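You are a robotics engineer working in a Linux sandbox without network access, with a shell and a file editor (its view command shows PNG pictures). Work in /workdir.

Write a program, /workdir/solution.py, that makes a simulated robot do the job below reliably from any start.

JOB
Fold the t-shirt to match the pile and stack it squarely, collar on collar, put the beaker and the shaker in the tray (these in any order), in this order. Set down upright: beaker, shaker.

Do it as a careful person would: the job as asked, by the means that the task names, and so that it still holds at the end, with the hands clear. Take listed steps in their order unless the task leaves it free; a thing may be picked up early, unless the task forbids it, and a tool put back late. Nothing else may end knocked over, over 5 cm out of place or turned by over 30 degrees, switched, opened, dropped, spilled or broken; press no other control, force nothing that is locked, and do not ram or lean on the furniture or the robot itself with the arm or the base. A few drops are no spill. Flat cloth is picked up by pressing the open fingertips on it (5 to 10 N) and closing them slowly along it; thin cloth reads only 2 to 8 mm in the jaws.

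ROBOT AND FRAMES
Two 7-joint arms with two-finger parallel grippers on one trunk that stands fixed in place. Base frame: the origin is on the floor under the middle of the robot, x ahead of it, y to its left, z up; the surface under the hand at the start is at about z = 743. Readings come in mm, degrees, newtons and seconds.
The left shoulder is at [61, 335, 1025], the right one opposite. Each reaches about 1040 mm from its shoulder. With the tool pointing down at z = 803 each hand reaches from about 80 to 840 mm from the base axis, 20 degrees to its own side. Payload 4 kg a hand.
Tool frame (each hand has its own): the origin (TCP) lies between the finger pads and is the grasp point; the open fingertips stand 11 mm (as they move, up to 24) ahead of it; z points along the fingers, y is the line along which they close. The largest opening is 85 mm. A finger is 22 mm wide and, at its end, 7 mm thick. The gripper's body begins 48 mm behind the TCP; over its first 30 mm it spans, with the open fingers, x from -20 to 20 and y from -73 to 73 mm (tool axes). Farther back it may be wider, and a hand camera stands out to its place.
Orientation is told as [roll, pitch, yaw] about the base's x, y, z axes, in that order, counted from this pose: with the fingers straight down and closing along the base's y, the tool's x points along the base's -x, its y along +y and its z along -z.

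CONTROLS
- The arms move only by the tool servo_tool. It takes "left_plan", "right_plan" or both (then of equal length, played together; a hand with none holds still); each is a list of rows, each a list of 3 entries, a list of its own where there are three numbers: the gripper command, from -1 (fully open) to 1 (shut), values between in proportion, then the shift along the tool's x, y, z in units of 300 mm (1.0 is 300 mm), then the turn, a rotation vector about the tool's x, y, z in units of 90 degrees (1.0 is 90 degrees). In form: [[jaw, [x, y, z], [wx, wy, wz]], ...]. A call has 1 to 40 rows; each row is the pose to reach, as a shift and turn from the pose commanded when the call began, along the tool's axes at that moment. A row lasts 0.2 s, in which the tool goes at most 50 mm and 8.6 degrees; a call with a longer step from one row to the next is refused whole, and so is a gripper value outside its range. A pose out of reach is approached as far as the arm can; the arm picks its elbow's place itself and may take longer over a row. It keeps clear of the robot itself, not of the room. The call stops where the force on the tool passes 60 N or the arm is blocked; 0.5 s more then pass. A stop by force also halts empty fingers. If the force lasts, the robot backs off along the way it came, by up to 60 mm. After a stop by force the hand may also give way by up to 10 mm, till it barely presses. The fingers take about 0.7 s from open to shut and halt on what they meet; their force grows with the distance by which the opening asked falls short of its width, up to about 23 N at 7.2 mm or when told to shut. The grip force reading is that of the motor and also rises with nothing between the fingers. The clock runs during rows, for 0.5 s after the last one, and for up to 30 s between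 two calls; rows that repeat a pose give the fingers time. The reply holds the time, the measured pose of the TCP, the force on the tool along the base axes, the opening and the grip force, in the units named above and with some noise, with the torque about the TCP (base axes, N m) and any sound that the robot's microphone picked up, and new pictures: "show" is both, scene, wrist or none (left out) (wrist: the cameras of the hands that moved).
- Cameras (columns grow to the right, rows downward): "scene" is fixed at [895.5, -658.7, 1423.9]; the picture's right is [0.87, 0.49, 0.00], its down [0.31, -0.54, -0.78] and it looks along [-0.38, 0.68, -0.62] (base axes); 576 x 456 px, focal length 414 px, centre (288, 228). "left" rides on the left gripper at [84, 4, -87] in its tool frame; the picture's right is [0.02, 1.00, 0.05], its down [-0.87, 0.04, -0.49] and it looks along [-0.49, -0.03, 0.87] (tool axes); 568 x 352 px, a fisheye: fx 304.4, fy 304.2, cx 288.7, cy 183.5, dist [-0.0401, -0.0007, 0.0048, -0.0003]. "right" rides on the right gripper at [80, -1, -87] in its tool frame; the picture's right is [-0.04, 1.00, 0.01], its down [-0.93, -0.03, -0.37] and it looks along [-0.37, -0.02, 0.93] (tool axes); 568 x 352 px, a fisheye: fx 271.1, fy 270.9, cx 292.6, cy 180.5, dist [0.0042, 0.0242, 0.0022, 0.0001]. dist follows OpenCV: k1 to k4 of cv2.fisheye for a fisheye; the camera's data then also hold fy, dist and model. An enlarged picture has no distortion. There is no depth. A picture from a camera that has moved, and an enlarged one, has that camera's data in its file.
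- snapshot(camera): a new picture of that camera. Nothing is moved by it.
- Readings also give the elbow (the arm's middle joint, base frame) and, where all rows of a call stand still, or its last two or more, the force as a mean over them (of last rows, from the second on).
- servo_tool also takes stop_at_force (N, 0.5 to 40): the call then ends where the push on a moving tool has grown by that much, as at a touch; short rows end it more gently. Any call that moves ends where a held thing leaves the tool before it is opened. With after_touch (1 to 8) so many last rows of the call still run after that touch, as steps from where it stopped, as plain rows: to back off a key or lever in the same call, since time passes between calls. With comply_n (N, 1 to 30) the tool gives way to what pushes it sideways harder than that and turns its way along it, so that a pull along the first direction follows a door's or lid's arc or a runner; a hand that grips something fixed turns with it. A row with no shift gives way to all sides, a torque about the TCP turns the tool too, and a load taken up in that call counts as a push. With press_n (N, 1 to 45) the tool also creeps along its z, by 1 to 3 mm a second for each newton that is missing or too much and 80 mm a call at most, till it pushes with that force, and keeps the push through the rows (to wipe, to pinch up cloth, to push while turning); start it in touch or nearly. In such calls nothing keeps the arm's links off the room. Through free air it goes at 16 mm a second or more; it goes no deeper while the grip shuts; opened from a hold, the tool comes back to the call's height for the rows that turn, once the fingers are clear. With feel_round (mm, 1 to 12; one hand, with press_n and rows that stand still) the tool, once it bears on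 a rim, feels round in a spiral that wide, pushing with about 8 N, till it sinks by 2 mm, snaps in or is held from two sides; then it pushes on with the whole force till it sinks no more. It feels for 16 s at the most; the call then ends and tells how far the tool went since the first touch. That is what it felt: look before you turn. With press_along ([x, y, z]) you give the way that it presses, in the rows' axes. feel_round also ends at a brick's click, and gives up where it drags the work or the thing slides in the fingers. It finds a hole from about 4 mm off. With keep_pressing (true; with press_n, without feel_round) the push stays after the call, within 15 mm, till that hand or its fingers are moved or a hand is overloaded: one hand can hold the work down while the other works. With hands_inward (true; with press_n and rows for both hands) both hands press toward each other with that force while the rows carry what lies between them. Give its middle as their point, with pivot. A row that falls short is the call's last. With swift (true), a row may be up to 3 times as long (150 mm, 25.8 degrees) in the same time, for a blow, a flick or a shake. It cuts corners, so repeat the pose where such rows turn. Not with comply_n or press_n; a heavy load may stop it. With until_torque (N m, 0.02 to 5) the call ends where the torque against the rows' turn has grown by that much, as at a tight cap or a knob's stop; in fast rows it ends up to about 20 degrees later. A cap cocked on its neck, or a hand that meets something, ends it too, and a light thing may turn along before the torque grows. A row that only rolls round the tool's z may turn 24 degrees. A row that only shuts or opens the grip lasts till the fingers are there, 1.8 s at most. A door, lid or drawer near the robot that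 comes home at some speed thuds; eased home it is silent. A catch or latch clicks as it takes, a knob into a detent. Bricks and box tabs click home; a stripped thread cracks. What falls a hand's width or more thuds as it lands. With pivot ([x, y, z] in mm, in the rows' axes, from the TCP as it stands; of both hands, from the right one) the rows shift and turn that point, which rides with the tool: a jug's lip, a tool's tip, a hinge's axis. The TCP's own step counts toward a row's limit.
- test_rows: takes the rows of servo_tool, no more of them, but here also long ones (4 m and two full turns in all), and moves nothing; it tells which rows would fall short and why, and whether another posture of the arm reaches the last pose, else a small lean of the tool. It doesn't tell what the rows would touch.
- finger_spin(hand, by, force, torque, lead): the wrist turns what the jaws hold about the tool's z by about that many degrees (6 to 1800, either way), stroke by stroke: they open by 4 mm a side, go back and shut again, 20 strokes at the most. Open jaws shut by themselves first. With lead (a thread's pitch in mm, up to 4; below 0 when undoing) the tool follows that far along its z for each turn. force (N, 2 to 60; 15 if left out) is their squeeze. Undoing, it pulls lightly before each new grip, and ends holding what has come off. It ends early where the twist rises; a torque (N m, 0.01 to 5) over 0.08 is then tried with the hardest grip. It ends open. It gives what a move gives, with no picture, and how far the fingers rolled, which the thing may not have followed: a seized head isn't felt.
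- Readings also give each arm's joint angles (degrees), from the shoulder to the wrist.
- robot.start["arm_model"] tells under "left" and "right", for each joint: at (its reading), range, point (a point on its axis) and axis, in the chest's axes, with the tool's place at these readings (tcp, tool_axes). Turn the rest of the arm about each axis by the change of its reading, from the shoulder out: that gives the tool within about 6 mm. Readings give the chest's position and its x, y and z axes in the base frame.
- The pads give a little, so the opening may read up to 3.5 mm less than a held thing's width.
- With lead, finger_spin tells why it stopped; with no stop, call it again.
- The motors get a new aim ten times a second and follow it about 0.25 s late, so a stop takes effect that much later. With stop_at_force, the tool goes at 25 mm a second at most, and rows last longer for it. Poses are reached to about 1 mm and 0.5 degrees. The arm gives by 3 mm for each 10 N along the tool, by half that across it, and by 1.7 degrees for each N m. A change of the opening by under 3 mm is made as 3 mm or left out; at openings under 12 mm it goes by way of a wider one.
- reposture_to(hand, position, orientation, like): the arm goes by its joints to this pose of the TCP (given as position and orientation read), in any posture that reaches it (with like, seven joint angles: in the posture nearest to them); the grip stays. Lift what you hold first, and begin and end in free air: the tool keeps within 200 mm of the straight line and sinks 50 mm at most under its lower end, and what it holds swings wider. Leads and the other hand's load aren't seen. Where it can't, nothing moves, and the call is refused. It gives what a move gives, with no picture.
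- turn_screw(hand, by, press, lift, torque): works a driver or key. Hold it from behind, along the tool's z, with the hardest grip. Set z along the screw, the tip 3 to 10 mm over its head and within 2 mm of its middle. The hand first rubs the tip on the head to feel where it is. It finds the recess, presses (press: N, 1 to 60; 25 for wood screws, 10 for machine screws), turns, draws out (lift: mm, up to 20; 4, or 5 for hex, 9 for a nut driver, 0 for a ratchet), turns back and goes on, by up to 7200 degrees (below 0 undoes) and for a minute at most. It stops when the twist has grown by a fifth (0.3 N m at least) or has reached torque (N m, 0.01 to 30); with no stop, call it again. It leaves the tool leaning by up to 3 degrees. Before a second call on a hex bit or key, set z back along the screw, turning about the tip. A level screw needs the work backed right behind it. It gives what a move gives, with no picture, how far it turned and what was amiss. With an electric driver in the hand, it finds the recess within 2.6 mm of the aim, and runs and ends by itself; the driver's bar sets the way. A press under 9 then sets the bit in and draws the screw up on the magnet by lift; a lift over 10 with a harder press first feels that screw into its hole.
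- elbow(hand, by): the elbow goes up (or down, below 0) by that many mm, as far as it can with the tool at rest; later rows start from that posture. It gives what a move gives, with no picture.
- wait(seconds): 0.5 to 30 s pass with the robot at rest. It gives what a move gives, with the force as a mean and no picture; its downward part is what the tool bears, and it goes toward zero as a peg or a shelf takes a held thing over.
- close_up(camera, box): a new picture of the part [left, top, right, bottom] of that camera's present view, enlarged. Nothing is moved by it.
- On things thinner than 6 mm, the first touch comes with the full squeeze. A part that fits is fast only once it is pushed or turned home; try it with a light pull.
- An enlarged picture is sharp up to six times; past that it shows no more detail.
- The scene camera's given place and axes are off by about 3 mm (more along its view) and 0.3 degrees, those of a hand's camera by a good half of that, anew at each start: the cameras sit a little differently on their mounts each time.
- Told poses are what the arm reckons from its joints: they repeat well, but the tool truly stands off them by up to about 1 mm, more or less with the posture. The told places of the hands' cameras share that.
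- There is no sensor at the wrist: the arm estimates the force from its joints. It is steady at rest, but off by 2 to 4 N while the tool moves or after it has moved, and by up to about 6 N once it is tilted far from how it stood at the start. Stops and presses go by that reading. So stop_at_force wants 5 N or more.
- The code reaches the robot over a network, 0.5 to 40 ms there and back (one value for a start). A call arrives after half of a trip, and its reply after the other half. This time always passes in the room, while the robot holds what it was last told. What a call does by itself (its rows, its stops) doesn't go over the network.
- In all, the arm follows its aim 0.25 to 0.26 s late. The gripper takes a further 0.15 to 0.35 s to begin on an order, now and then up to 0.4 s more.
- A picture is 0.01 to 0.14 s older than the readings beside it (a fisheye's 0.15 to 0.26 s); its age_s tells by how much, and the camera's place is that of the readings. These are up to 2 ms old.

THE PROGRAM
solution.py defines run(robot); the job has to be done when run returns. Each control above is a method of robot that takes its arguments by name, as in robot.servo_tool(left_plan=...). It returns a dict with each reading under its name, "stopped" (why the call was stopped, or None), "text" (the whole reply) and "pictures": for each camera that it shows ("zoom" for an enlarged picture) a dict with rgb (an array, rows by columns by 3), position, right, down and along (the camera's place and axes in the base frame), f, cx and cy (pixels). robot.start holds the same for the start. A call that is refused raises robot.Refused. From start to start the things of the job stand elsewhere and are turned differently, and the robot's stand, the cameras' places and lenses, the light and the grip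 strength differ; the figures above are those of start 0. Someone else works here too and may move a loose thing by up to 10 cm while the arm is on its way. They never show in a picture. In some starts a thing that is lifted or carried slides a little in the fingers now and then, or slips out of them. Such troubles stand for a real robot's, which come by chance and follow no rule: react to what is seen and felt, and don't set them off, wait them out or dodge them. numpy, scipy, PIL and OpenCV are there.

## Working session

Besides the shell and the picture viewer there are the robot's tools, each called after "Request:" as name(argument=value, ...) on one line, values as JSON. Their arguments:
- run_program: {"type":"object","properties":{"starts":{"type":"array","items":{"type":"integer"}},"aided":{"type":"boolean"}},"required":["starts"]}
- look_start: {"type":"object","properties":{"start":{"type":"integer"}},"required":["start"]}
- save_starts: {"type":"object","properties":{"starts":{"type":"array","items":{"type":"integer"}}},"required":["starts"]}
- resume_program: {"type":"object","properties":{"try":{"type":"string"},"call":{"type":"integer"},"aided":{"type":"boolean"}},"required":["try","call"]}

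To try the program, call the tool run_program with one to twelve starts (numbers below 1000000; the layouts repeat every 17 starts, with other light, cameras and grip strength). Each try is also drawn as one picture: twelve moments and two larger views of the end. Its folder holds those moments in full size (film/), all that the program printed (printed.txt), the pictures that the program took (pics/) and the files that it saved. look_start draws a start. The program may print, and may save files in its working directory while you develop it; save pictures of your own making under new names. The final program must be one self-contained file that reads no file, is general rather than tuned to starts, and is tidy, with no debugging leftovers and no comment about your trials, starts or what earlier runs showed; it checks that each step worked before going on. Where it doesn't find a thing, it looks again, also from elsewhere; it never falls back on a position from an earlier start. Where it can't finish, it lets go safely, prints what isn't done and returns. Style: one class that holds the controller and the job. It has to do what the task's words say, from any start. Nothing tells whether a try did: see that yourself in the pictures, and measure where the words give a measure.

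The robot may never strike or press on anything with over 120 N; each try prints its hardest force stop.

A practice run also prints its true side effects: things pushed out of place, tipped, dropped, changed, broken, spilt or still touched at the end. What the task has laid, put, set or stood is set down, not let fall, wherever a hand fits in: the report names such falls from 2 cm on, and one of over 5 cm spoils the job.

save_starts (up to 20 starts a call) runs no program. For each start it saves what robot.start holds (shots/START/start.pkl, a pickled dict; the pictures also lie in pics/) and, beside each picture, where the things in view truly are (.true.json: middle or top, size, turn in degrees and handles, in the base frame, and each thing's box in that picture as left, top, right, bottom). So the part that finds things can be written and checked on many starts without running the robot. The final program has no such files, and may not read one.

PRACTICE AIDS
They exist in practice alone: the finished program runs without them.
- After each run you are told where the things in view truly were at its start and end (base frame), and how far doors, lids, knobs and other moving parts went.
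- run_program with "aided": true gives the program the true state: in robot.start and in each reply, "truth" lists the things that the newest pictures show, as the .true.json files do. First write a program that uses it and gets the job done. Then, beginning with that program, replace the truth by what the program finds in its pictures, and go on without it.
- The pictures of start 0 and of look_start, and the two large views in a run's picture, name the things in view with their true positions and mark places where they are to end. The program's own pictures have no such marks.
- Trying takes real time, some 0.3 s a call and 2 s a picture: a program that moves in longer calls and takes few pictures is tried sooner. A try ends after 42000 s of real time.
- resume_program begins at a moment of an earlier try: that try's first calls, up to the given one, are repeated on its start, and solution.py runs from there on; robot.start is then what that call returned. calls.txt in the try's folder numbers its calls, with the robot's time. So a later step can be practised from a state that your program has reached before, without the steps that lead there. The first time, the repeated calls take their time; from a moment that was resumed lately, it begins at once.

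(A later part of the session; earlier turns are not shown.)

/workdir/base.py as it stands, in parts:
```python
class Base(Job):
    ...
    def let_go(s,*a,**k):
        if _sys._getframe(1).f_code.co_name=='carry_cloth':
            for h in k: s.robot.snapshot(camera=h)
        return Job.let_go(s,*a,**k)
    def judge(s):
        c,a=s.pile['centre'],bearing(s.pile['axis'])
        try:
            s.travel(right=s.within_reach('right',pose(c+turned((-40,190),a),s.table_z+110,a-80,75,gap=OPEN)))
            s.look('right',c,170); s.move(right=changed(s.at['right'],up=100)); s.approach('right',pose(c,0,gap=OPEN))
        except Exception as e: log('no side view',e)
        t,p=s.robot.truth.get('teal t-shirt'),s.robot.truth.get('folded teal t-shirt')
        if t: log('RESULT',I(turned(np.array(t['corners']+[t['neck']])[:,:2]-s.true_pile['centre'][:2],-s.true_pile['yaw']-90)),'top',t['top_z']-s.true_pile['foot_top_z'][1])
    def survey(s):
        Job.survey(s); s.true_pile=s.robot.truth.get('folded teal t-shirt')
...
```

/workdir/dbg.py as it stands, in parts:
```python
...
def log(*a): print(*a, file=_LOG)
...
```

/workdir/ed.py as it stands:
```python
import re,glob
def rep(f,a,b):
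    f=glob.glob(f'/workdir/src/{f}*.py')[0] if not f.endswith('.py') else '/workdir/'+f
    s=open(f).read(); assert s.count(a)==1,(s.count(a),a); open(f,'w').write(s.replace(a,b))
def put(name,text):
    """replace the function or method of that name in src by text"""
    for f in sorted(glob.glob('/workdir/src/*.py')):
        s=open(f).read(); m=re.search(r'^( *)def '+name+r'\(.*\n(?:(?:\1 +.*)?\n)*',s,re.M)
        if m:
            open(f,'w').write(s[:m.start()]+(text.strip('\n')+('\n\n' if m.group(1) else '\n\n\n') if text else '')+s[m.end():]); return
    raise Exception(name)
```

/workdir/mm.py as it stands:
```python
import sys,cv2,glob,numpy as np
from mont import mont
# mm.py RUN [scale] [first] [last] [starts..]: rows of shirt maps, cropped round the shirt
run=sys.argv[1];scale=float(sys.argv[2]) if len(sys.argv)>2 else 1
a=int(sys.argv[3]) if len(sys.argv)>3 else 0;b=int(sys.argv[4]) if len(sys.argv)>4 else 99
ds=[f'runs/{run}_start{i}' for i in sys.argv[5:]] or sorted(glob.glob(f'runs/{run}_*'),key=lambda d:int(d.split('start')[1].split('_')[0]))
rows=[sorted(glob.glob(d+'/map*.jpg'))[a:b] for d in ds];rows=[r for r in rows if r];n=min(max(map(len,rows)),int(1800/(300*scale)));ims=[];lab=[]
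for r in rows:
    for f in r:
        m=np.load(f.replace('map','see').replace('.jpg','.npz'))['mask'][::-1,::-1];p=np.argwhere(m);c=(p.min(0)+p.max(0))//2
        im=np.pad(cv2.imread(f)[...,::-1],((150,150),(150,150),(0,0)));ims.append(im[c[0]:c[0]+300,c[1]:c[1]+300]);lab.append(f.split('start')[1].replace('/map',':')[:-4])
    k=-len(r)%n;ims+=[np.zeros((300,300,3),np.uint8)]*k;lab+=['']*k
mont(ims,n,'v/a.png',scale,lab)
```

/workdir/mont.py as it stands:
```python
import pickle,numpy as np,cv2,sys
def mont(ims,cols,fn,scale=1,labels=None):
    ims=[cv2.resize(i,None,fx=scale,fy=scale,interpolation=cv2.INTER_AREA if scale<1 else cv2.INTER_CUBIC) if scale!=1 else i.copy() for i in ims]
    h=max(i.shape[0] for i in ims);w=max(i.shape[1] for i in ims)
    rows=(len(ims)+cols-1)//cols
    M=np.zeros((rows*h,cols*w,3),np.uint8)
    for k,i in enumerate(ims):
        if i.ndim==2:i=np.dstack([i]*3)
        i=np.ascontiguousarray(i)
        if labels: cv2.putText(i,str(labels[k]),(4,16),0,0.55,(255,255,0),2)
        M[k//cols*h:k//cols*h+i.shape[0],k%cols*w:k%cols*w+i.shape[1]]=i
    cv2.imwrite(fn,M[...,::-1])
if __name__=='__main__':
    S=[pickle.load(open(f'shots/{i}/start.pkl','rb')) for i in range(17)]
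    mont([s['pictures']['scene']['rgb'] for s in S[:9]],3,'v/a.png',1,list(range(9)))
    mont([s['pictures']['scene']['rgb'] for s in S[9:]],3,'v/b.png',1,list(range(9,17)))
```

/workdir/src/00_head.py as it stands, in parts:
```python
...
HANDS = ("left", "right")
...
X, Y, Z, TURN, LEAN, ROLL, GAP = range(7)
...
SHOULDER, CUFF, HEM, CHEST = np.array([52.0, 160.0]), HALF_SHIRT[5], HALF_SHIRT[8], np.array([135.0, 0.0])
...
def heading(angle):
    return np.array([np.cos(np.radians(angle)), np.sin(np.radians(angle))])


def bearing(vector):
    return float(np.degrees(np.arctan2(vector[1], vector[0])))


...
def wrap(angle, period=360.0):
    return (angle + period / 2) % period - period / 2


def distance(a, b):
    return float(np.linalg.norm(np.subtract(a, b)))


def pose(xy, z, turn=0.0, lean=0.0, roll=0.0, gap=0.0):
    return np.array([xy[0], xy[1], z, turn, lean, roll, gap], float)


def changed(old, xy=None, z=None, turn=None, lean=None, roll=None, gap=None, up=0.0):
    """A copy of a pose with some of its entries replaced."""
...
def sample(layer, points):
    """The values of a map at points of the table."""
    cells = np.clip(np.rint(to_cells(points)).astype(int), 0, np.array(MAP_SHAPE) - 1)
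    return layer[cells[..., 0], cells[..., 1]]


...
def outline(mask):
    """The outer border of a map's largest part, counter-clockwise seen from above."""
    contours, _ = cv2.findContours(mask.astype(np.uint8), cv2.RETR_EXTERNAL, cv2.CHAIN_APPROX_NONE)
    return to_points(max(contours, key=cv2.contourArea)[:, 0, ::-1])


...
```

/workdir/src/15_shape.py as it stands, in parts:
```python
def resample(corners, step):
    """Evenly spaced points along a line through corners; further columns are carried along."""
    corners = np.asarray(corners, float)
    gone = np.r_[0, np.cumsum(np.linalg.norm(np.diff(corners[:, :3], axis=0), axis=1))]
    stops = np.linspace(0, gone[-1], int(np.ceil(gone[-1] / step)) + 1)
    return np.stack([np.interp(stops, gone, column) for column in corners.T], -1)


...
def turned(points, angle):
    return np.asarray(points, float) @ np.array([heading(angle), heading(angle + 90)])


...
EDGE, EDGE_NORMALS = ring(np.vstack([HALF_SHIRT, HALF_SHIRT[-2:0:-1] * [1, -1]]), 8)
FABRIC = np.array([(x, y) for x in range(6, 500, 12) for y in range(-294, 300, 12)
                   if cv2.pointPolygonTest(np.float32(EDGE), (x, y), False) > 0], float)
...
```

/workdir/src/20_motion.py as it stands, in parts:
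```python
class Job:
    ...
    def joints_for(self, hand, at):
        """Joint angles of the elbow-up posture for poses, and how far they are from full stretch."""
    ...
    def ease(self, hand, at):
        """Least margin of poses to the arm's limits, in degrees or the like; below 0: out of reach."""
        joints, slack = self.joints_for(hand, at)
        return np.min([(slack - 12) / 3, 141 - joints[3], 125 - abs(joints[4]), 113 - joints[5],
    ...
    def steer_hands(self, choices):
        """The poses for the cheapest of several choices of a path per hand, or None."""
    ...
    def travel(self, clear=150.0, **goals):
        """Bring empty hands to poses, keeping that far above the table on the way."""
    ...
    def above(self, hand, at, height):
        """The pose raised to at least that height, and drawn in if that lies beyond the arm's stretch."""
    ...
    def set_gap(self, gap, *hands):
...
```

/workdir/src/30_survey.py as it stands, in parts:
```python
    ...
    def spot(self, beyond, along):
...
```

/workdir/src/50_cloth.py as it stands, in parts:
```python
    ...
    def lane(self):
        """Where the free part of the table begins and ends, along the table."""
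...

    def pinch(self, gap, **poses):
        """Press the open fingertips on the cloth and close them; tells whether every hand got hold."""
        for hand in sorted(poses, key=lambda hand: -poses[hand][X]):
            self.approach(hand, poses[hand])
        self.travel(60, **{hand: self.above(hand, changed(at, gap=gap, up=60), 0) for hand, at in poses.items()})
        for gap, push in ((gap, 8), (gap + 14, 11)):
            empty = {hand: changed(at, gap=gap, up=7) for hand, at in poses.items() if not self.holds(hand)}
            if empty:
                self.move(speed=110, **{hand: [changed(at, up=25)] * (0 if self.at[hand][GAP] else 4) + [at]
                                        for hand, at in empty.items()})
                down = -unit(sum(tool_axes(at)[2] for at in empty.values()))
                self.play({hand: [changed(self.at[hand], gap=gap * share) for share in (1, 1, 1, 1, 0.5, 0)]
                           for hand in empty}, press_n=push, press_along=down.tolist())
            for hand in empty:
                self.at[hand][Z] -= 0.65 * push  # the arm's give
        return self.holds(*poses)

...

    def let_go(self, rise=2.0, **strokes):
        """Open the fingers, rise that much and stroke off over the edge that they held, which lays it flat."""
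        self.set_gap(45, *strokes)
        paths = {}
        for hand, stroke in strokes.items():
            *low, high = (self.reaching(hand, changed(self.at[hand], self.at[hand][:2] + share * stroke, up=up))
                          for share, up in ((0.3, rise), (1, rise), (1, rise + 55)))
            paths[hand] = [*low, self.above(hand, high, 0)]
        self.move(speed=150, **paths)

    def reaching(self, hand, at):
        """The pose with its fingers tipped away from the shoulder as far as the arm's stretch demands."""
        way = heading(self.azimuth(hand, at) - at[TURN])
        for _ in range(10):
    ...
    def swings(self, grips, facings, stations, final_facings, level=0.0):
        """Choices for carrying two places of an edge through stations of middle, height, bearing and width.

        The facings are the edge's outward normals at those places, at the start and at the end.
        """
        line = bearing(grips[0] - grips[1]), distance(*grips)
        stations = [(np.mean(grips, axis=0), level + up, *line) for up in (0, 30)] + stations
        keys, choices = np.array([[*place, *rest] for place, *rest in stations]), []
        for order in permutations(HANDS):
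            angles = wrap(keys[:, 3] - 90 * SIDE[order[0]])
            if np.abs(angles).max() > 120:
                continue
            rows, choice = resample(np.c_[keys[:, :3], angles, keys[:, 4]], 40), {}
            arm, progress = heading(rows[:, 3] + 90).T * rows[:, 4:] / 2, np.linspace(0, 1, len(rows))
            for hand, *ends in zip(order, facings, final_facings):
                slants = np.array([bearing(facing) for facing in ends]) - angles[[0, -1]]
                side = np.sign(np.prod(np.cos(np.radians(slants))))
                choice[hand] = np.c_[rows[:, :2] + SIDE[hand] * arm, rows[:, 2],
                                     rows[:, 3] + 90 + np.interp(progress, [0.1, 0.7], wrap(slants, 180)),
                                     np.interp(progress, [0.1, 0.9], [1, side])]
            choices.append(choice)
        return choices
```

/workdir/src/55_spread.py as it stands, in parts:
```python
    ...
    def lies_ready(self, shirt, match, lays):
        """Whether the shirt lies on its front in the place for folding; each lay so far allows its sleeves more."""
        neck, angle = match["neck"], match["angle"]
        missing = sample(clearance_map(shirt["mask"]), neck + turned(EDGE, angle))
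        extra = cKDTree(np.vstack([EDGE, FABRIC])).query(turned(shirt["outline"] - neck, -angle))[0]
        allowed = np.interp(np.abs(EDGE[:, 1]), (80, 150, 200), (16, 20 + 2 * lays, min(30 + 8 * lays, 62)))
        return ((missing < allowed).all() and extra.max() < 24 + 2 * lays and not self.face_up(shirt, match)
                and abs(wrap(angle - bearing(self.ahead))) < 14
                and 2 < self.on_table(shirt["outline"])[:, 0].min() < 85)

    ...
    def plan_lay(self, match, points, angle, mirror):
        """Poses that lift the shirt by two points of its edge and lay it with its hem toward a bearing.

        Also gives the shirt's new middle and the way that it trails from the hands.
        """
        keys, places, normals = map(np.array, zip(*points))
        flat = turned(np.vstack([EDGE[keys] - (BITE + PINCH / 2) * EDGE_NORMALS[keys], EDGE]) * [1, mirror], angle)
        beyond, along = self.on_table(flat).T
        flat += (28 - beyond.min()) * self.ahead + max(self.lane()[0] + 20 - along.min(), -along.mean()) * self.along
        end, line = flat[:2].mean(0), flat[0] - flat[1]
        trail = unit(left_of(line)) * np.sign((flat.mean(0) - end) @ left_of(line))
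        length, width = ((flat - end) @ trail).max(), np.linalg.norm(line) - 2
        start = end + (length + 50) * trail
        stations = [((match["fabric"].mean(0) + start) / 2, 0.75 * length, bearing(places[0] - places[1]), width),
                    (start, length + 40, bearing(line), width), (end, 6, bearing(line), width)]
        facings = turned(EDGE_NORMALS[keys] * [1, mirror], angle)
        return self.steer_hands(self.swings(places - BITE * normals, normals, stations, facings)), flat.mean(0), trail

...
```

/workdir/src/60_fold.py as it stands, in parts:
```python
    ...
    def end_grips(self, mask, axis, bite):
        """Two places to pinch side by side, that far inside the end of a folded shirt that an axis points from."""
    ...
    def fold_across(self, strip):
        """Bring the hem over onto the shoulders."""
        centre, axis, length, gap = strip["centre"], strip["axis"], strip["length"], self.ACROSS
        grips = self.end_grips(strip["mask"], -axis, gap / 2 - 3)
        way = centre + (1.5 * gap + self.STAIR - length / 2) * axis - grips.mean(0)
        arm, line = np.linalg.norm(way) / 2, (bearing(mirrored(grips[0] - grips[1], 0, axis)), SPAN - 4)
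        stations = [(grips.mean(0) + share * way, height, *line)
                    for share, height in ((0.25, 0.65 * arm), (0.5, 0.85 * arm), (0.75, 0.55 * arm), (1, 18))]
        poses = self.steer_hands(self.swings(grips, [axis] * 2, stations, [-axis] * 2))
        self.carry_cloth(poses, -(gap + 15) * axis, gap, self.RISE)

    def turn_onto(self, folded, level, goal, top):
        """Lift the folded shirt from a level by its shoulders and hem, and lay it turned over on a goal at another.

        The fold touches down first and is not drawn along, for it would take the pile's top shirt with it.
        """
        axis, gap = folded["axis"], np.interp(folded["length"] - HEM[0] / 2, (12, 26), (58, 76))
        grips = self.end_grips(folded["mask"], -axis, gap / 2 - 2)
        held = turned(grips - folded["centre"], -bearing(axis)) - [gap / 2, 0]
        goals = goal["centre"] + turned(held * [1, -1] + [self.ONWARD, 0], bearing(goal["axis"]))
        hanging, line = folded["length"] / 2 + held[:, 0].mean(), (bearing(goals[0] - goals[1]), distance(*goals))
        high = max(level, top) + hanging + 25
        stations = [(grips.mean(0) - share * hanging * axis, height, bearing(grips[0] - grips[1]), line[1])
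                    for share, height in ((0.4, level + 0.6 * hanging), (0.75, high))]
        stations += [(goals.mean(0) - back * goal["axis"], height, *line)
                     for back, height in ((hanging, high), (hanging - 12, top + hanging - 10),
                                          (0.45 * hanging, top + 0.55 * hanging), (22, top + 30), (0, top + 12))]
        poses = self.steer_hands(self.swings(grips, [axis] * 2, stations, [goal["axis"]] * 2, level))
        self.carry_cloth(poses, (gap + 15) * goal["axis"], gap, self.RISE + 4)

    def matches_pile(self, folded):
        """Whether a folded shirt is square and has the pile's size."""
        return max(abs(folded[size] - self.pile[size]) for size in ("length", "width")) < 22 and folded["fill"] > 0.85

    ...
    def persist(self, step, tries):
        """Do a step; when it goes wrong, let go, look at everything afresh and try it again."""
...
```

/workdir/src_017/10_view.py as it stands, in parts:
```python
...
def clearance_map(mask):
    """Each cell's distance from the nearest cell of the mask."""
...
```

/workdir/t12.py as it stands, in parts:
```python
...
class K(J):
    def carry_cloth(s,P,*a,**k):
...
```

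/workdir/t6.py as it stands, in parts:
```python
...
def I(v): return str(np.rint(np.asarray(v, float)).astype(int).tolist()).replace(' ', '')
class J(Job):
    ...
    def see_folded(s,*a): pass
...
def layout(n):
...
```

```bash
cd /workdir && for s in 0 9 15; do echo "== $s"; grep -B7 -A1 "shaker did not" runs/020_start$s/log.txt | grep -v "shirt \[" | sed -E 's/ j\[[^]]*\]//g' | cut -c1-200 | head -17; done; python mm.py 020 0.55 0 12 8 11 2
```

```text
== 0
TOP 60 shaker [6,1] 0
#61 servo grip_cup<carry_cup<bring_cup w93 t121.3 L[687,500] h44.8 [10,0,0] g85.1 F[ 0.3 -0.5 -0.1]
#62 servo grip_cup<carry_cup<bring_cup w94 t124.4 L[687,500] h45.1 [10,0,0] g52.4 F[ 0.  -0.9 -0.3]
#63 servo set_gap<grip_cup<carry_cup w95 t125.1 L[687,500] h45.1 [10,0,0] g52.4 F[ 0.  -1.  -0.4]
#64 servo put_cup<carry_cup<bring_cup w96 t126.7 L[688,499] h85.3 [10,0,0] g19.6 F[-1.1 -1.5 -1.9] STOP stopped in row 4 (left hand): the held thing left the tool; the commanded pose is now the measur
#65 wait rest<put_cup<carry_cup w97 t127.7 L[688,499] h85.3 [10,0,0] g0.0 F[-0.6 -1.6 -0.1] R[427,-328] h520.3 [0,30,0] g84.4 F[3.3 0.6 0.9]
#66 servo put_cup<carry_cup<bring_cup w98 t129.2 L[687,500] h150.9 [10,0,0] g0.0 F[-1.4 -2.5 -0.9]
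TROUBLE the shaker did not get to its place
#67 servo set_gap<persist<main w98 t130.7 L[687,500] h149.6 [10,0,0] g85.1 F[ 0.2 -1.8 -0.5] R[427,-328] h520.3 [0,30,0] g84.4 F[3.2 0.5 1. ]
--
#114 servo grip_cup<carry_cup<bring_cup w163 t207.9 R[557,2] h46.1 [40,30,0] g84.4 F[2.5 0.7 2.8]
#115 servo grip_cup<carry_cup<bring_cup w165 t211.0 R[556,3] h46.7 [40,30,0] g52.0 F[3.2 0.7 2.5]
#116 servo set_gap<grip_cup<carry_cup w166 t211.8 R[556,3] h46.7 [40,30,0] g52.0 F[3.2 0.5 2.4]
#117 servo put_cup<carry_cup<bring_cup w168 t213.1 R[557,2] h87.7 [40,30,0] g52.0 F[2.3 0.1 1.1]
#118 servo put_cup<carry_cup<bring_cup w169 t215.0 R[620,4] h86.5 [40,30,0] g0.0 F[3.3 0.1 2.7] STOP stopped in row 7 (right hand): the held thing left the tool; the commanded pose is now the measured
#119 wait rest<put_cup<carry_cup w170 t216.0 L[412,332] h519.6 [0,30,0] g83.5 F[-1.2 -0.3  0.4] R[620,4] h86.7 [40,30,0] g0.0 F[3.3 0.1 2.5]
#120 servo put_cup<carry_cup<bring_cup w171 t217.3 R[620,4] h150.4 [40,30,0] g0.0 F[1.4 0.7 1.6]
== 9
#31 servo grip_cup<carry_cup<bring_cup w41 t55.7 R[611,34] h45.5 [20,30,0] g84.8 F[-0.3  0.2 -1.4]
#32 servo grip_cup<carry_cup<bring_cup w43 t58.1 R[611,33] h46.7 [20,30,0] g50.4 F[-1.1 -0.5  2. ]
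#33 servo set_gap<grip_cup<carry_cup w44 t58.8 R[611,33] h46.7 [20,30,0] g50.4 F[-1.   0.3  2.5]
#34 servo put_cup<carry_cup<bring_cup w45 t60.1 R[613,34] h86.5 [20,30,0] g50.4 F[ 0.4  0.1 -1.8]
#35 servo put_cup<carry_cup<bring_cup w46 t61.6 R[614,-30] h85.9 [20,30,0] g32.3 F[-0.6  3.4 -0.5] STOP stopped in row 6 (right hand): the held thing left the tool; the commanded pose is now the measu
#36 wait rest<put_cup<carry_cup w47 t62.6 L[323,342] h520.3 [0,30,0] g85.3 F[ 1.2  0.5 -0.2] R[614,-29] h85.8 [20,30,0] g0.0 F[-0.6  3.7 -0.5]
#37 servo put_cup<carry_cup<bring_cup w48 t63.9 R[613,-29] h150.0 [20,30,0] g0.0 F[-1.3  1.6 -1.3]
TROUBLE the shaker did not get to its place
#38 servo set_gap<persist<main w49 t65.6 L[323,342] h520.3 [0,30,0] g85.3 F[ 1.1  0.4 -0.3] R[613,-29] h149.8 [20,30,0] g85.3 F[-1.   1.7 -0.8]
== 15
#61 servo grip_cup<carry_cup<bring_cup w86 t109.0 L[660,384] h41.2 [0,0,0] g85.3 F[ 0.6 -1.3  0.1]
#62 servo grip_cup<carry_cup<bring_cup w92 t117.4 L[660,384] h41.4 [0,0,0] g45.6 F[ 0.6 -1.3  0.3]
#63 servo set_gap<grip_cup<carry_cup w93 t118.1 L[660,384] h41.4 [0,0,0] g45.6 F[ 0.8 -1.2  0.1]
#64 servo put_cup<carry_cup<bring_cup w94 t119.5 L[659,384] h79.8 [0,0,0] g45.6 F[ 1.8 -1.9 -1. ]
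#65 servo put_cup<carry_cup<bring_cup w96 t121.3 L[690,322] h80.5 [0,0,0] g28.0 F[ 1.  -0.7 -0.8] STOP stopped in row 8 (left hand): the held thing left the tool; the commanded pose is now the measure
#66 wait rest<put_cup<carry_cup w96 t122.4 L[690,322] h80.5 [0,0,0] g0.0 F[ 1.  -0.7 -0.8] R[484,-328] h519.8 [0,30,0] g85.3 F[-1.3 -0.1 -1.3]
#67 servo put_cup<carry_cup<bring_cup w97 t123.7 L[690,322] h150.0 [0,0,0] g0.0 F[ 1.2 -1.2 -0.7]
TROUBLE the shaker did not get to its place
#68 servo set_gap<persist<main w98 t125.4 L[690,322] h150.1 [0,0,0] g84.8 F[ 1.1 -1.1 -0.3] R[484,-328] h520.0 [0,30,0] g85.3 F[-1.3 -0.2 -1.4]
--
#265 servo grip_cup<carry_cup<bring_cup w2934 t551.8 R[897,-220] h39.3 [10,30,0] g85.3 F[-1.8  0.1 -2.1]
#266 servo grip_cup<carry_cup<bring_cup w2940 t559.9 R[897,-220] h39.2 [10,30,0] g46.1 F[-1.7  0.  -2.1]
#267 servo set_gap<grip_cup<carry_cup w2941 t560.7 R[897,-220] h39.2 [10,30,0] g46.1 F[-1.9  0.  -2.1]
#268 servo put_cup<carry_cup<bring_cup w2942 t562.0 R[898,-223] h82.9 [10,30,0] g46.1 F[-2.7  0.  -3.4]
#269 servo put_cup<carry_cup<bring_cup w2945 t564.5 R[840,-143] h83.4 [10,30,0] g17.6 F[-1.2  0.  -2.6] STOP stopped in row 10 (right hand): the held thing left the tool; the commanded pose is now the
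#270 wait rest<put_cup<carry_cup w2945 t565.5 L[469,333] h520.2 [0,30,0] g85.3 F[ 1.6 -0.4 -0.2] R[840,-143] h83.4 [10,30,0] g0.0 F[-1.2  0.2 -2.5]
#271 servo put_cup<carry_cup<bring_cup w2946 t566.8 R[840,-143] h149.1 [10,30,0] g0.0 F[-0.6  0.1 -2.9]
```

View /workdir/v/a.png

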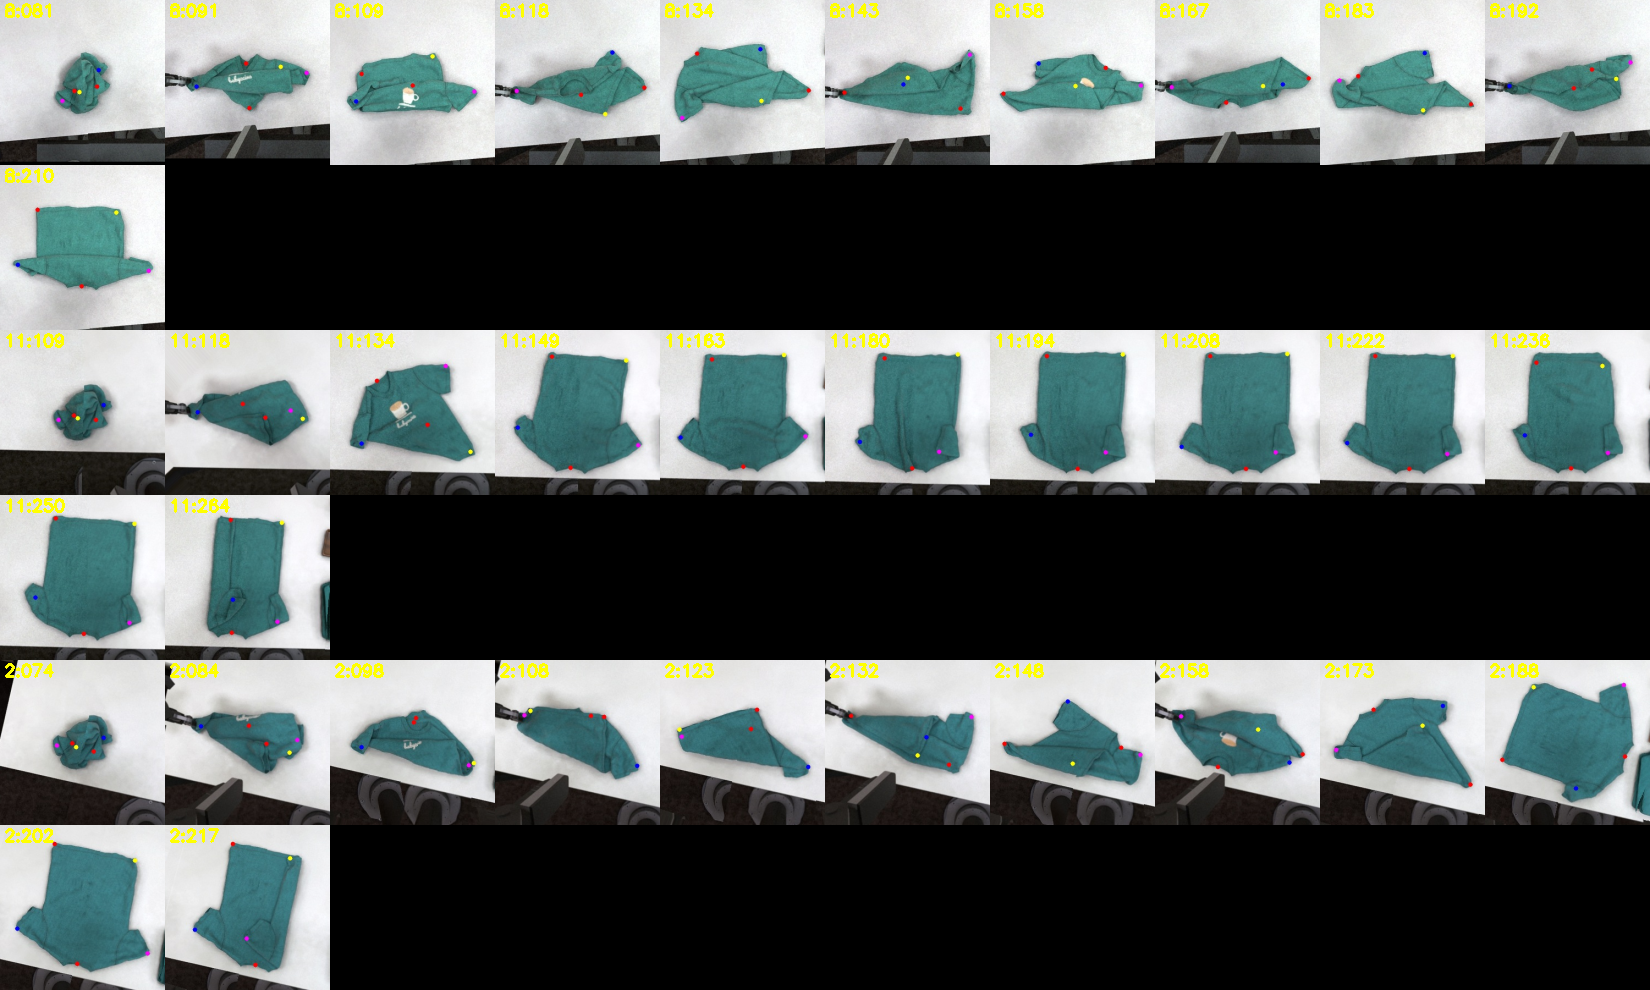

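```bash
cd /workdir && cp -r src src_020
cat t12.py; grep -n "def resample" -A10 src/*.py; grep -n "def spot" -A8 src/30_survey.py; grep -n "def overhead" -A10 src/30_survey.py; grep -n "def look" -A16 src/30_survey.py; grep -n "self.origin" src/30_survey.py
```

```text
from t6 import *
class K(J):
    def carry_cloth(s,P,*a,**k):
        if not P: print(' |   NONE              ',end=''); return
        print(' |',*[(h[0]+I([wrap(P[h][0,3]-bearing(s.ahead),90),P[h][0,4]])+I([wrap(P[h][-1,3]-bearing(s.ahead),90),P[h][-1,4]])) for h in sorted(P,key=lambda h:P[h][0,0])],f'r{s.room_above(P):.0f}'.ljust(4),end='')
def go(j,neck):
    a=bearing(j.ahead); j.__class__=K
    for side in (1,-1):
        j.fold_over([neck+turned(f*(1,side),a) for f in j.side_folds(outline(poly(j.spot(100,0)+turned(EDGE,0)))-j.spot(100,0),95)],side*heading(a+90))
    m=poly(neck+turned(np.clip(EDGE,[0,-95],[500,95]),a)); import t6; t6.seq=[m]; j.fold_across(squared(m,a))
    m=poly(neck+turned(np.clip(EDGE,[0,-95],[226,95]),a)); j.turn_onto(squared(m,a+180),0,j.pile,39); print()
if __name__=='__main__':
  for a in sys.argv[1:]:
    F=np.load(sorted(glob.glob(f'runs/01[457]_start{a}/see*.npz'))[-1])['frame']; j=layout(3); j.origin,j.ahead=F[:2]; j.along=left_of(j.ahead)
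    j.pile.update(centre=j.spot(135,F[2][0]-118),axis=j.ahead)
    for b in [28]:
        neck=j.spot(b,max(F[2][0]+255,0)); print(a.ljust(2),end=''); go(j,neck)
src/15_shape.py:1:def resample(corners, step):
src/15_shape.py-2-    """Evenly spaced points along a line through corners; further columns are carried along."""
src/15_shape.py-3-    corners = np.asarray(corners, float)
src/15_shape.py-4-    gone = np.r_[0, np.cumsum(np.linalg.norm(np.diff(corners[:, :3], axis=0), axis=1))]
src/15_shape.py-5-    stops = np.linspace(0, gone[-1], int(np.ceil(gone[-1] / step)) + 1)
src/15_shape.py-6-    return np.stack([np.interp(stops, gone, column) for column in corners.T], -1)
src/15_shape.py-7-
src/15_shape.py-8-
src/15_shape.py-9-def ring(corners, step):
src/15_shape.py-10-    """Evenly spaced points round a polygon, counter-clockwise, and their outward normals."""
src/15_shape.py-11-    if cv2.contourArea(np.float32(corners), True) < 0:
38:    def spot(self, beyond, along):
39-        return self.origin + beyond * self.ahead + along * self.along
40-
41-    def survey(self):
42-        """Find the table, its height and the things on it."""
43-        for hand in HANDS:
44-            self.reposture(hand, changed(self.home(hand), up=-60))
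45-        self.go_home(*HANDS)
46-        views = [self.look(hand) for hand in HANDS]
140:    def overhead(self, hand, place, height):
141-        """A pose from which a hand's camera sees a place of the table from above."""
142-        for drop in np.arange(0, height - 100, 30):
143-            for lean in (25, 35, 45, 55):
144-                for turn in (bearing(self.ahead), self.azimuth(hand, place)):
145-                    at = pose(place, self.table_z + height - drop, turn, lean, gap=OPEN)
146-                    at[:2] -= (tool_axes(at) @ (self.mount[hand]["position"] - [0, 0, TIP]))[:2]
147-                    at[:2] -= heading(turn) * (height - drop) * np.tan(np.radians(max(lean - 35, 0)))
148-                    if self.ease(hand, at) > 2:
149-                        return at
150-        raise Trouble(f"the {hand} camera cannot look down on {np.rint(place)}")
3:    def look(self, hand, around=None, radius=0.0, level=0.0):
4-        """A view of the table by a hand's camera; enlarged if a place and its radius are given."""
5-        if not self.settled:
6-            self.rest()
7-        if around is None:
8-            picture = self.robot.snapshot(camera=hand)["pictures"][hand]
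9-        else:
10-            ring = [[*(around + radius * heading(a)), self.table_z] for a in range(0, 360, 30)]
11-            camera = self.hand_camera(hand)
12-            columns, rows = project(camera, np.array(ring))
13-            height, width = camera["rgb"].shape[:2]
14-            left, right = np.clip([columns.min(), columns.max()], [40, 100], [width - 100, width - 40])
15-            top, bottom = np.clip([rows.min(), rows.max()], [0, 60], [height - 60, height])
16-            box = [int(left), int(top), int(right), int(bottom)]
17-            picture = self.robot.close_up(camera=hand, box=box)["pictures"]["zoom"]
18-        tcp, axes = self.measured_frame(hand)
19-        hidden = np.zeros(picture["rgb"].shape[:2], np.uint8)
36:        return (np.asarray(points)[..., :2] - self.origin) @ np.array([self.ahead, self.along]).T
39:        return self.origin + beyond * self.ahead + along * self.along
73:        self.origin = np.array([offset / self.ahead[0], 0.0])
```

```bash
cd /workdir && cat > p.py <<'E'
from ed import *
put('let_go','''    def let_go(self, rise=2.0, **strokes):
        """Open the fingers and stroke off over the edge that they held, in an arch that high, which lays it flat.

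        They open in two stages as they set off, so that the rear finger keeps the edge from falling back.
        """
        self.set_gap(22, *strokes)
        paths = {}
        for hand, stroke in strokes.items():
            first, *arch, high = (self.reaching(hand, changed(self.at[hand], self.at[hand][:2] + share * stroke, up=up, gap=45))
                                  for share, up in ((0.2, rise), (0.6, rise), (1, rise / 2), (1, rise + 55)))
            paths[hand] = [changed(first, gap=22), first, *arch, self.above(hand, high, 0)]
        self.move(speed=150, **paths)
''')
rep('50',"""            rows, choice = resample(np.c_[keys[:, :3], angles, keys[:, 4]], 40), {}
""","""            rows, choice = subdivided(np.c_[keys[:, :3], angles, keys[:, 4]], 45), {}
""")
rep('15',"def ring(corners, step):",'''def subdivided(corners, step):
    """The corners of a line with points between them, at most a step apart; further columns are carried along."""
    legs = (np.linspace(a, b, int(distance(a[:3], b[:3]) // step) + 2)[1:] for a, b in zip(corners, corners[1:]))
    return np.vstack([corners[0], *legs])


def ring(corners, step):''')
rep('50',"    def pinch(self, gap, **poses):",'''    def margin(self):
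        """How far from the table's edge the shirt is laid, so that the arms have room at its near end."""
        return max(28, 335 - self.spot(0, 100)[0])

    def pinch(self, gap, **poses):''')
rep('55',"flat += (28 - beyond.min()) * self.ahead + max(self.lane()[0] + 20 - along.min(), -along.mean()) * self.along",
"flat += (self.margin() - beyond.min()) * self.ahead\n        flat += max(self.lane()[0] + 20 - along.min(), -along.mean()) * self.along")
rep('55',"[:, 0].min() < 85)","[:, 0].min() < self.margin() + 57)")
put('turn_onto','''    def turn_onto(self, folded, level, goal, top):
        """Lift the folded shirt from a level by its shoulders and hem, and lay it turned over on a goal at another.

        It hangs still before it touches down, and is drawn along only while the hands bear most of it, for
        it would take the pile's top shirt with it.
        """
        axis, gap = folded["axis"], np.clip(1.5 * (folded["length"] - HEM[0] / 2) + self.DEEP, 42, 70)
        grips = self.end_grips(folded["mask"], -axis, gap / 2 - 2)
        held = turned(grips - folded["centre"], -bearing(axis)) - [gap / 2, 0]
        goals = goal["centre"] + turned(held * [1, -1] + [self.ONWARD, -3], bearing(goal["axis"]))
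        hanging, line = folded["length"] / 2 + held[:, 0].mean(), (bearing(goals[0] - goals[1]), distance(*goals))
        high = max(level, top) + hanging + 25
        stations = [(grips.mean(0) - share * hanging * axis, height, bearing(grips[0] - grips[1]), line[1])
                    for share, height in ((0.4, level + 0.6 * hanging), (0.75, high))]
        stations += [(goals.mean(0) - back * goal["axis"], height, *line)
                     for back, height in [(hanging + self.DRAG, high)] * 7 + [(hanging + self.DRAG, top + hanging - 10),
                                          (0.55 * hanging, top + 0.75 * hanging), (18, top + 0.42 * hanging), (0, top + 12)]]
        poses = self.steer_hands(self.swings(grips, [axis] * 2, stations, [goal["axis"]] * 2, level))
        for path in (poses or {}).values():  # tipped inward, the outer finger gets down to the lowest layer
            path[:6, ROLL] = np.linspace(self.TILT, 0, 6) * (heading(path[0, TURN] - 90) @ axis)
        self.carry_cloth(poses, (gap + 22) * goal["axis"], gap, self.RISE)
''')
rep('60',"self.carry_cloth(poses, -(gap + 15) * axis, gap, self.RISE)","self.carry_cloth(poses, -(gap + 22) * axis, gap, 8)")
E
python p.py && cat > e6.py <<'E'
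class Dev(Base):
    def main(s):
        s.survey()
        T=s.robot.truth;p=T['folded teal t-shirt']
        s.rng=np.random.default_rng(int(abs(p['centre'][0]*1000+p['centre'][1])))
        c=lambda *a:a[s.rng.integers(len(a))]
        s.WIPE=8; s.STAIR=10; s.ONWARD=0; s.ACROSS=34; s.SHOULDER=np.array([57.,168.])
        s.DEEP=c(32,44); s.RISE=c(9,17); s.DRAG=c(8,22); s.TILT=13
        log('VARIANT',s.DEEP,s.RISE,s.DRAG)
        s.persist(s.clear_the_table,4)
        try: s.persist(s.fold_and_stack,2)
        except StopIteration: pass
        s.judge()
        a=bearing(s.pile['axis'])
        for y in (55,-55):
            P=[s.reaching('right',pose(s.pile['centre']+turned((x,y),a),s.table_z+s.pile_height+h,a-90)) for x,h in ((40,70),(50,32),(80,20),(130,14),(130,80))]
            s.travel(right=P[0]); s.move(speed=120,right=P[1:])
        s.see_folded(s.pile["centre"], s.pile_height + 15, a); s.judge()
    def lies_on_pile(s,f):
        Base.lies_on_pile(s,f); raise StopIteration
    def move(s,speed=240.,spin=42.,**o):
        f=_sys._getframe(1);who=[]
        while f: who.append(f.f_code.co_name); f=f.f_back
        if 'turn_onto' in who and who[0]=='let_go':
            for a,b in ((0,2),(2,3),(3,5)):
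                Base.move(s,speed,spin,**{h:p[a:b] for h,p in o.items()})
                for h in HANDS: s.robot.snapshot(camera=h)
        else: return Base.move(s,speed,spin,**o)
    def lies_ready(s,shirt,b,lays):
        neck,angle=b['neck'],b['angle'];m=shirt['mask']
        missing = sample(clearance_map(m), neck + turned(EDGE, angle))
        extra = cKDTree(np.vstack([EDGE, FABRIC])).query(turned(outline(m) - neck, -angle))[0]
        if m.sum()*4>115000: log('NOTE',I([missing[np.abs(EDGE[:, 1]) < 80].max(),missing[np.abs(EDGE[:, 1]) < 160].max(),missing.max(),extra.max(),wrap(angle-bearing(s.ahead))]))
        r=Base.lies_ready(s,shirt,b,lays)
        if not r and _time.time()-_T0>2200: raise Exception('time')
        return r
E
cat t6.py off.py | head -70
```

```text
# dry run of the cloth steps in all layouts against a fake robot that is always where it is told
from off import *
import time
class R:
    Refused=Exception
r=R(); r.start=pickle.load(open('shots/3/start.pkl','rb'))
def poly(P): return cv2.fillPoly(np.zeros(MAP_SHAPE,np.uint8),[np.rint(to_cells(P)[:,::-1]).astype(np.int32)],1)>0
def I(v): return str(np.rint(np.asarray(v, float)).astype(int).tolist()).replace(' ', '')
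class J(Job):
    SHOULDER=SHOULDER; SLACK=5; FLING=1; WIPE=9; STAIR=0; ACROSS=40; RISE=10; ONWARD=6
    def play(s,rows,**o):
        for h,p in rows.items():
            q=np.vstack([s.at[h],p]); assert np.linalg.norm(np.diff(q[:,:3],axis=0),axis=1).max()<(150 if o.get('swift') else 50)
            e=s.ease(h,np.array(p)).min()
            if e<-3: print(' ease',h,round(e,1),sys._getframe(2).f_code.co_name,end='')
            s.at[h]=p[-1].copy()
    def reposture(s,h,g): s.at[h]=changed(g,gap=s.at[h][GAP]); return True
    def gap(s,h): return 3
    def report(s,t): print('TROUBLE',t,end='')
    def follow(s,P):
        print(' |',sys._getframe(2).f_code.co_name[-5:],*[h[0]+I(P[h][0,3:5])+I(P[h][-1,3:5]) for h in sorted(P)],f'r{s.room_above(P):.0f}',end=''); Job.follow(s,P)
    def see_shirt(s,*a,**k):
        m=seq.pop(0); s.places['shirt']=m
        return dict(mask=m,outline=outline(m),printed=m&False)
    def find_pile(s): pass
    def see_folded(s,*a): pass
    def lies_on_pile(s,f): return True
def layout(n):
    T={}
    for f in glob.glob(f'shots/{n}/pics/*.true.json'):
        for t in json.load(open(f))['things']: T[t['name']]=t
    p=T['folded teal t-shirt']; j=J(r); j.ahead=heading(p['yaw']+90); j.along=left_of(j.ahead); c=np.array(p['centre'][:2])
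    j.origin=np.array([(c@j.ahead-135)/j.ahead[0],0]); j.ends=[-700,580]; j.table=j.on_table(GRID)[...,0]>0
    m=(np.abs(turned(GRID-c,-bearing(j.ahead)))<[114,95]).all(-1); j.places=dict(pile=m,tray=m,shirt=m); j.pile=dict(centre=c,axis=j.ahead,length=230,width=189,mask=m); j.pile_height=39
    return j
if __name__=='__main__':
  for n in map(int,sys.argv[1:]):
    j=layout(n); a=bearing(j.ahead); neck=j.spot(45,max(j.lane()[0]+263,0)); print(n,end='')
    put=lambda P:poly(neck+turned(P,a))
    seq=[poly(j.spot(290,-180)+turned(EDGE,a+90)),put(EDGE),put(np.clip(EDGE,[0,-300],[500,95])),put(np.clip(EDGE,[0,-95],[500,95])),put(np.clip(EDGE,[0,-95],[224,95]))]
    t=time.time()
    try: j.fold_and_stack()
    except Trouble as e: print(e,end='')
    print(f' {time.time()-t:.0f}s')
import glob,json,pickle,sys
exec(''.join(open(f).read() for f in sorted(glob.glob('/workdir/src/*.py'))))
from mont import mont
np.set_printoptions(precision=2,suppress=True,linewidth=200)
def pic(f):
    p=json.load(open(f[:-4]+'.json'));p['rgb']=np.ascontiguousarray(cv2.imread(f)[...,::-1]);return p
```

```bash
cd /workdir && sed -i 's/RISE=10; ONWARD=6/RISE=17; ONWARD=0; DEEP=40; DRAG=22; TILT=13/; s/neck=j.spot(45,/neck=j.spot(j.margin()+5,/' t6.py && sed -i 's/for b in \[28\]/for b in [j.margin()]/; s/f.r{s.room_above(P):.0f}..ljust(4)/f"r{s.room_above(P):.0f} e{min(s.ease(h,P[h]).min() for h in P):.0f}".ljust(7)/' t12.py && (for g in "0 1 2" "3 4 5" "6 7 8" "9 10 11" "12 13" "14 15 16"; do python t12.py $g > /tmp/o_${g// /_}.txt 2>&1 & done; wait; cat /tmp/o_*.txt | cut -c1-220; rm /tmp/o_*.txt; for g in "0 1 2" "3 4 5" "6 7 8" "9 10 11" "12 13" "14 15 16"; do python t6.py $g > /tmp/o_${g// /_}.txt 2>&1 & done; wait; cat /tmp/o_*.txt | sed -E 's/ l\[[^ ]* r\[[^ ]*//g' | cut -c1-220; rm /tmp/o_*.txt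)
```

```text
0  | r[10,22][-10,22] l[0,22][0,22] r13 e2  | r[0,38][0,38] l[-10,15][10,15] r13 e1  | l[10,8][-10,8] r[-10,38][10,38] r34 e3  | l[0,0][0,0] r[0,0][0,0] r36 e-0
1  | r[30,30][-30,30] l[0,0][0,8] r11 e3  | r[0,22][0,22] l[0,30][-10,22] r16 e6  | l[10,8][-10,8] r[-20,38][20,38] r33 e1  | l[0,15][0,15] r[0,0][0,0] r23 e4 
2  | l[0,22][0,22] r[0,38][10,30] r24 e3  | l[0,22][0,22] r[0,38][0,38] r24 e33 | r[-10,8][10,8] l[30,38][-30,38] r30 e2  | r[0,0][0,0] l[0,15][10,15] r23 e-14
12 | r[10,30][-10,30] l[0,38][0,38] r9 e4   | r[0,22][0,22] l[0,15][0,15] r19 e11 | l[0,0][0,0] r[-30,38][30,38] r69 e2  | l[0,0][0,0] r[0,0][0,0] r36 e-0
13 | l[0,22][0,22] r[0,38][10,30] r19 e3  | r[0,22][0,22] l[0,22][-10,22] r14 e6  | r[0,38][0,38] l[10,8][-10,8] r35 e4  | r[0,0][0,0] l[0,0][0,0] r36 e-13
14 | r[0,8][0,8] l[0,22][0,22] r7 e16  | r[0,8][0,22] l[-10,22][10,22] r26 e3  | l[0,0][0,0] r[-30,30][30,30] r53 e6  | l[0,15][0,15] r[0,0][0,0] r23 e2 
15 | r[20,30][-20,30] l[0,22][0,22] r15 e7  | r[0,38][0,38] l[0,30][0,30] r26 e6  | l[30,22][-30,22] r[-30,38][30,38] r65 e6  | l[0,15][0,15] r[0,0][0,0] r23 e10
16 | l[20,38][-20,38] r[10,30][-10,30] r57 e1  | l[-10,22][10,22] r[0,22][0,22] r14 e22 | l[0,8][0,8] r[-10,38][10,38] r31 e4  | l[0,15][0,22] r[0,0][0,0] r23 e-4
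3  | l[0,22][0,22] r[0,30][10,22] r16 e5  | l[0,15][0,15] r[0,22][0,22] r13 e24 | r[0,22][0,22] l[0,22][0,22] r24 e3  | r[0,0][0,0] l[0,15][10,22] r23 e-14
4  | l[0,0][0,15] r[0,22][0,22] r9 e3   | l[0,8][0,8] r[0,22][0,22] r11 e20 | r[0,0][0,0] l[20,22][-20,22] r40 e4  | r[0,0][0,0] l[0,22][0,30] r39 e-7
5  | r[0,38][0,38] l[-10,30][0,30] r9 e6   | r[-10,22][20,38] l[-20,45][0,45] r11 e3  | r[-30,38][30,38] l[30,45][-30,45] r109 e3 | l[-9,22][21,38] r[1,0][1,0] r44 e5 
6  | l[0,22][0,22] r[0,30][0,22] r15 e5  | r[-20,38][20,38] l[-10,30][10,30] r51 e2  | r[0,8][0,8] l[10,38][-10,38] r30 e4  | r[0,0][0,0] l[0,15][10,15] r23 e-10
7  | l[10,22][-20,38] r[10,38][-10,38] r32 e3  | r[0,22][0,22] l[0,22][0,15] r18 e4  | l[0,0][0,0] r[-20,22][20,22] r35 e2  | l[0,15][0,15] r[0,0][0,0] r23 e0 
8  | l[20,38][-20,38] r[10,30][-10,30] r55 e1  | r[0,22][0,22] l[-10,22][0,22] r13 e1  | l[0,8][0,8] r[-10,38][10,38] r31 e3  | l[0,15][0,15] r[0,0][0,0] r23 e-4
9  | r[0,8][0,8] l[0,22][0,22] r7 e16  | r[0,8][0,22] l[-10,22][10,22] r24 e3  | l[0,0][0,0] r[-30,30][30,30] r53 e6  | l[0,22][10,38] r[0,0][0,0] r39 e-2
10 | l[10,38][-10,38] r[10,38][0,30] r29 e5  | r[0,22][0,22] l[0,38][-20,30] r12 e1  | l[20,22][-20,22] r[-30,30][30,30] r44 e7  | l[0,22][10,30] r[0,0][0,0] r39 e8 
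11 | r[20,30][-20,30] l[0,38][0,38] r14 e4  | r[-10,22][20,38] l[-10,30][10,30] r18 e4  | r[-30,38][30,38] l[30,30][-30,30] r79 e3  | r[0,0][0,0] l[0,15][0,15] r23 e0 
0 | _flat r19 ease left -3.4 follow | _over r18 | _over r36 | cross r27 | _onto r23 20s
1 | _flat r27 | _over r11 | _over r16 | cross r61 | _onto r23 15s
2 | _flat r11 | _over r14 | _over r14 | cross r45 ease right -5.8 pinch ease right -5.8 carry_cloth | _onto r23 11s
12 | _flat r20 | _over r21 | _over r21 | cross r32 ease left -9.3 pinch | _onto r36 16s
13 | _flat r41 ease left -3.0 follow | _over r81 | _over r79 | cross r32 ease left -6.9 pinch ease right -7.9 pinch ease left -5.9 carry_cloth ease right -7.9 carry_cloth | _onto r36 17s
14 | _flat r17 | _over r14 | _over r26 | cross r69 | _onto r23 18s
Traceback (most recent call last):
  File "/workdir/t6.py", line 38, in <module>
    j=layout(n); a=bearing(j.ahead); neck=j.spot(j.margin()+5,max(j.lane()[0]+263,0)); print(n,end='')
  File "/workdir/t6.py", line 32, in layout
    p=T['folded teal t-shirt']; j=J(r); j.ahead=heading(p['yaw']+90); j.along=left_of(j.ahead); c=np.array(p['centre'][:2])
      ~^^^^^^^^^^^^^^^^^^^^^^^
KeyError: 'folded teal t-shirt'
3 | _flat r16 ease left -3.1 follow | _over r18 | _over r14 | cross r24 ease right -6.4 pinch ease right -6.4 carry_cloth | _onto r39 20s
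4 | _flat r20 | _over r21 | _over r20 | cross r30 ease right -6.0 travel ease right -13.2 pinch ease right -12.0 carry_cloth | _onto r44 15s
5 | _flat r39 ease left -3.0 follow | _over r10 | _over r10 | cross r111 | _onto r62 12s
6 | _flat r23 ease left -3.1 follow | _over r23 | _over r23 | cross r44 ease right -9.5 pinch ease right -9.5 carry_cloth | _onto r23 18s
7 | _flat r46 | _over r15 | _over r10 | cross r37 | _onto r23 14s
8 | _flat r37 | _over r58 | _over r9 | cross r34 | _onto r23 12s
9 | _flat r22 ease left -3.2 follow | _over r16 | _over r12 | cross r44 | _onto r57 19s
10 | _flat r13 ease left -4.9 follow | _over r12 | _over r17 | cross r65 | _onto r39 15s
11 | _flat r14 | _over r15 | _over r15 | cross r110 | _onto r23 12s
```

```bash
cd /workdir && cat > t13.py <<'E'
from t6 import *
j=layout(3)
print(j.upper_arm,j.forearm,j.hand_length, r.start['arm_model']['left']['range'])
for h,y in (('right',-76),('right',0),('left',76),('left',150),('left',220)):
  for x in (330,370,410):
    print(h,x,y,[ (I(j.joints_for(h,pose((x,y),750,-90,l,t))[0][3:]),round(float(j.ease(h,pose((x,y),750,-90,l,t))))) for l,t in ((0,0),(0,13),(15,13))])
E
python t13.py
```

```text
420.8010218618772 314.5072495189896 333.5004038769578 [[-175.0, 175.0], [-126.0, 126.0], [-175.0, 175.0], [2.0, 145.0], [-175.0, 175.0], [-117.0, 117.0], [-175.0, 175.0]]
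right 330 -76 [('[121,0,24,-133]', 20), ('[130,51,13,168]', -3), ('[118,34,35,-178]', -13)]
right 370 -76 [('[115,0,28,-129]', 26), ('[126,42,14,-177]', -12), ('[113,34,36,-173]', -8)]
right 410 -76 [('[109,0,32,-126]', 32), ('[120,33,16,-164]', 1), ('[109,33,37,-167]', -2)]
right 330 0 [('[110,0,31,-141]', 24), ('[119,33,21,-180]', -15), ('[104,27,44,-175]', -10)]
right 370 0 [('[105,0,34,-137]', 28), ('[114,29,22,-171]', -6), ('[100,27,45,-170]', -5)]
right 410 0 [('[99,0,38,-133]', 32), ('[110,25,24,-163]', 2), ('[96,27,46,-165]', 0)]
left 330 76 [('[121,0,24,47]', 20), ('[130,51,13,-12]', 11), ('[142,10,-15,37]', -1)]
left 370 76 [('[115,0,28,51]', 26), ('[126,41,14,3]', 15), ('[136,24,-10,28]', 5)]
left 410 76 [('[109,0,32,54]', 32), ('[120,33,16,16]', 21), ('[130,52,-7,4]', 11)]
left 330 150 [('[129,0,19,56]', 12), ('[140,-86,-9,134]', 1), ('[149,20,-22,42]', -8)]
left 370 150 [('[123,0,23,60]', 18), ('[135,70,8,-17]', 6), ('[143,33,-16,33]', -2)]
left 410 150 [('[116,0,27,63]', 25), ('[129,47,10,11]', 12), ('[136,53,-12,15]', 5)]
left 330 220 [('[135,0,15,68]', 6), ('[148,-36,-11,96]', -7), ('[153,32,-25,50]', -12)]
left 370 220 [('[128,0,19,70]', 13), ('[141,-56,-7,121]', 0), ('[146,45,-19,37]', -5)]
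left 410 220 [('[121,0,24,73]', 20), ('[135,76,5,-8]', 6), ('[139,63,-15,19]', 2)]
```

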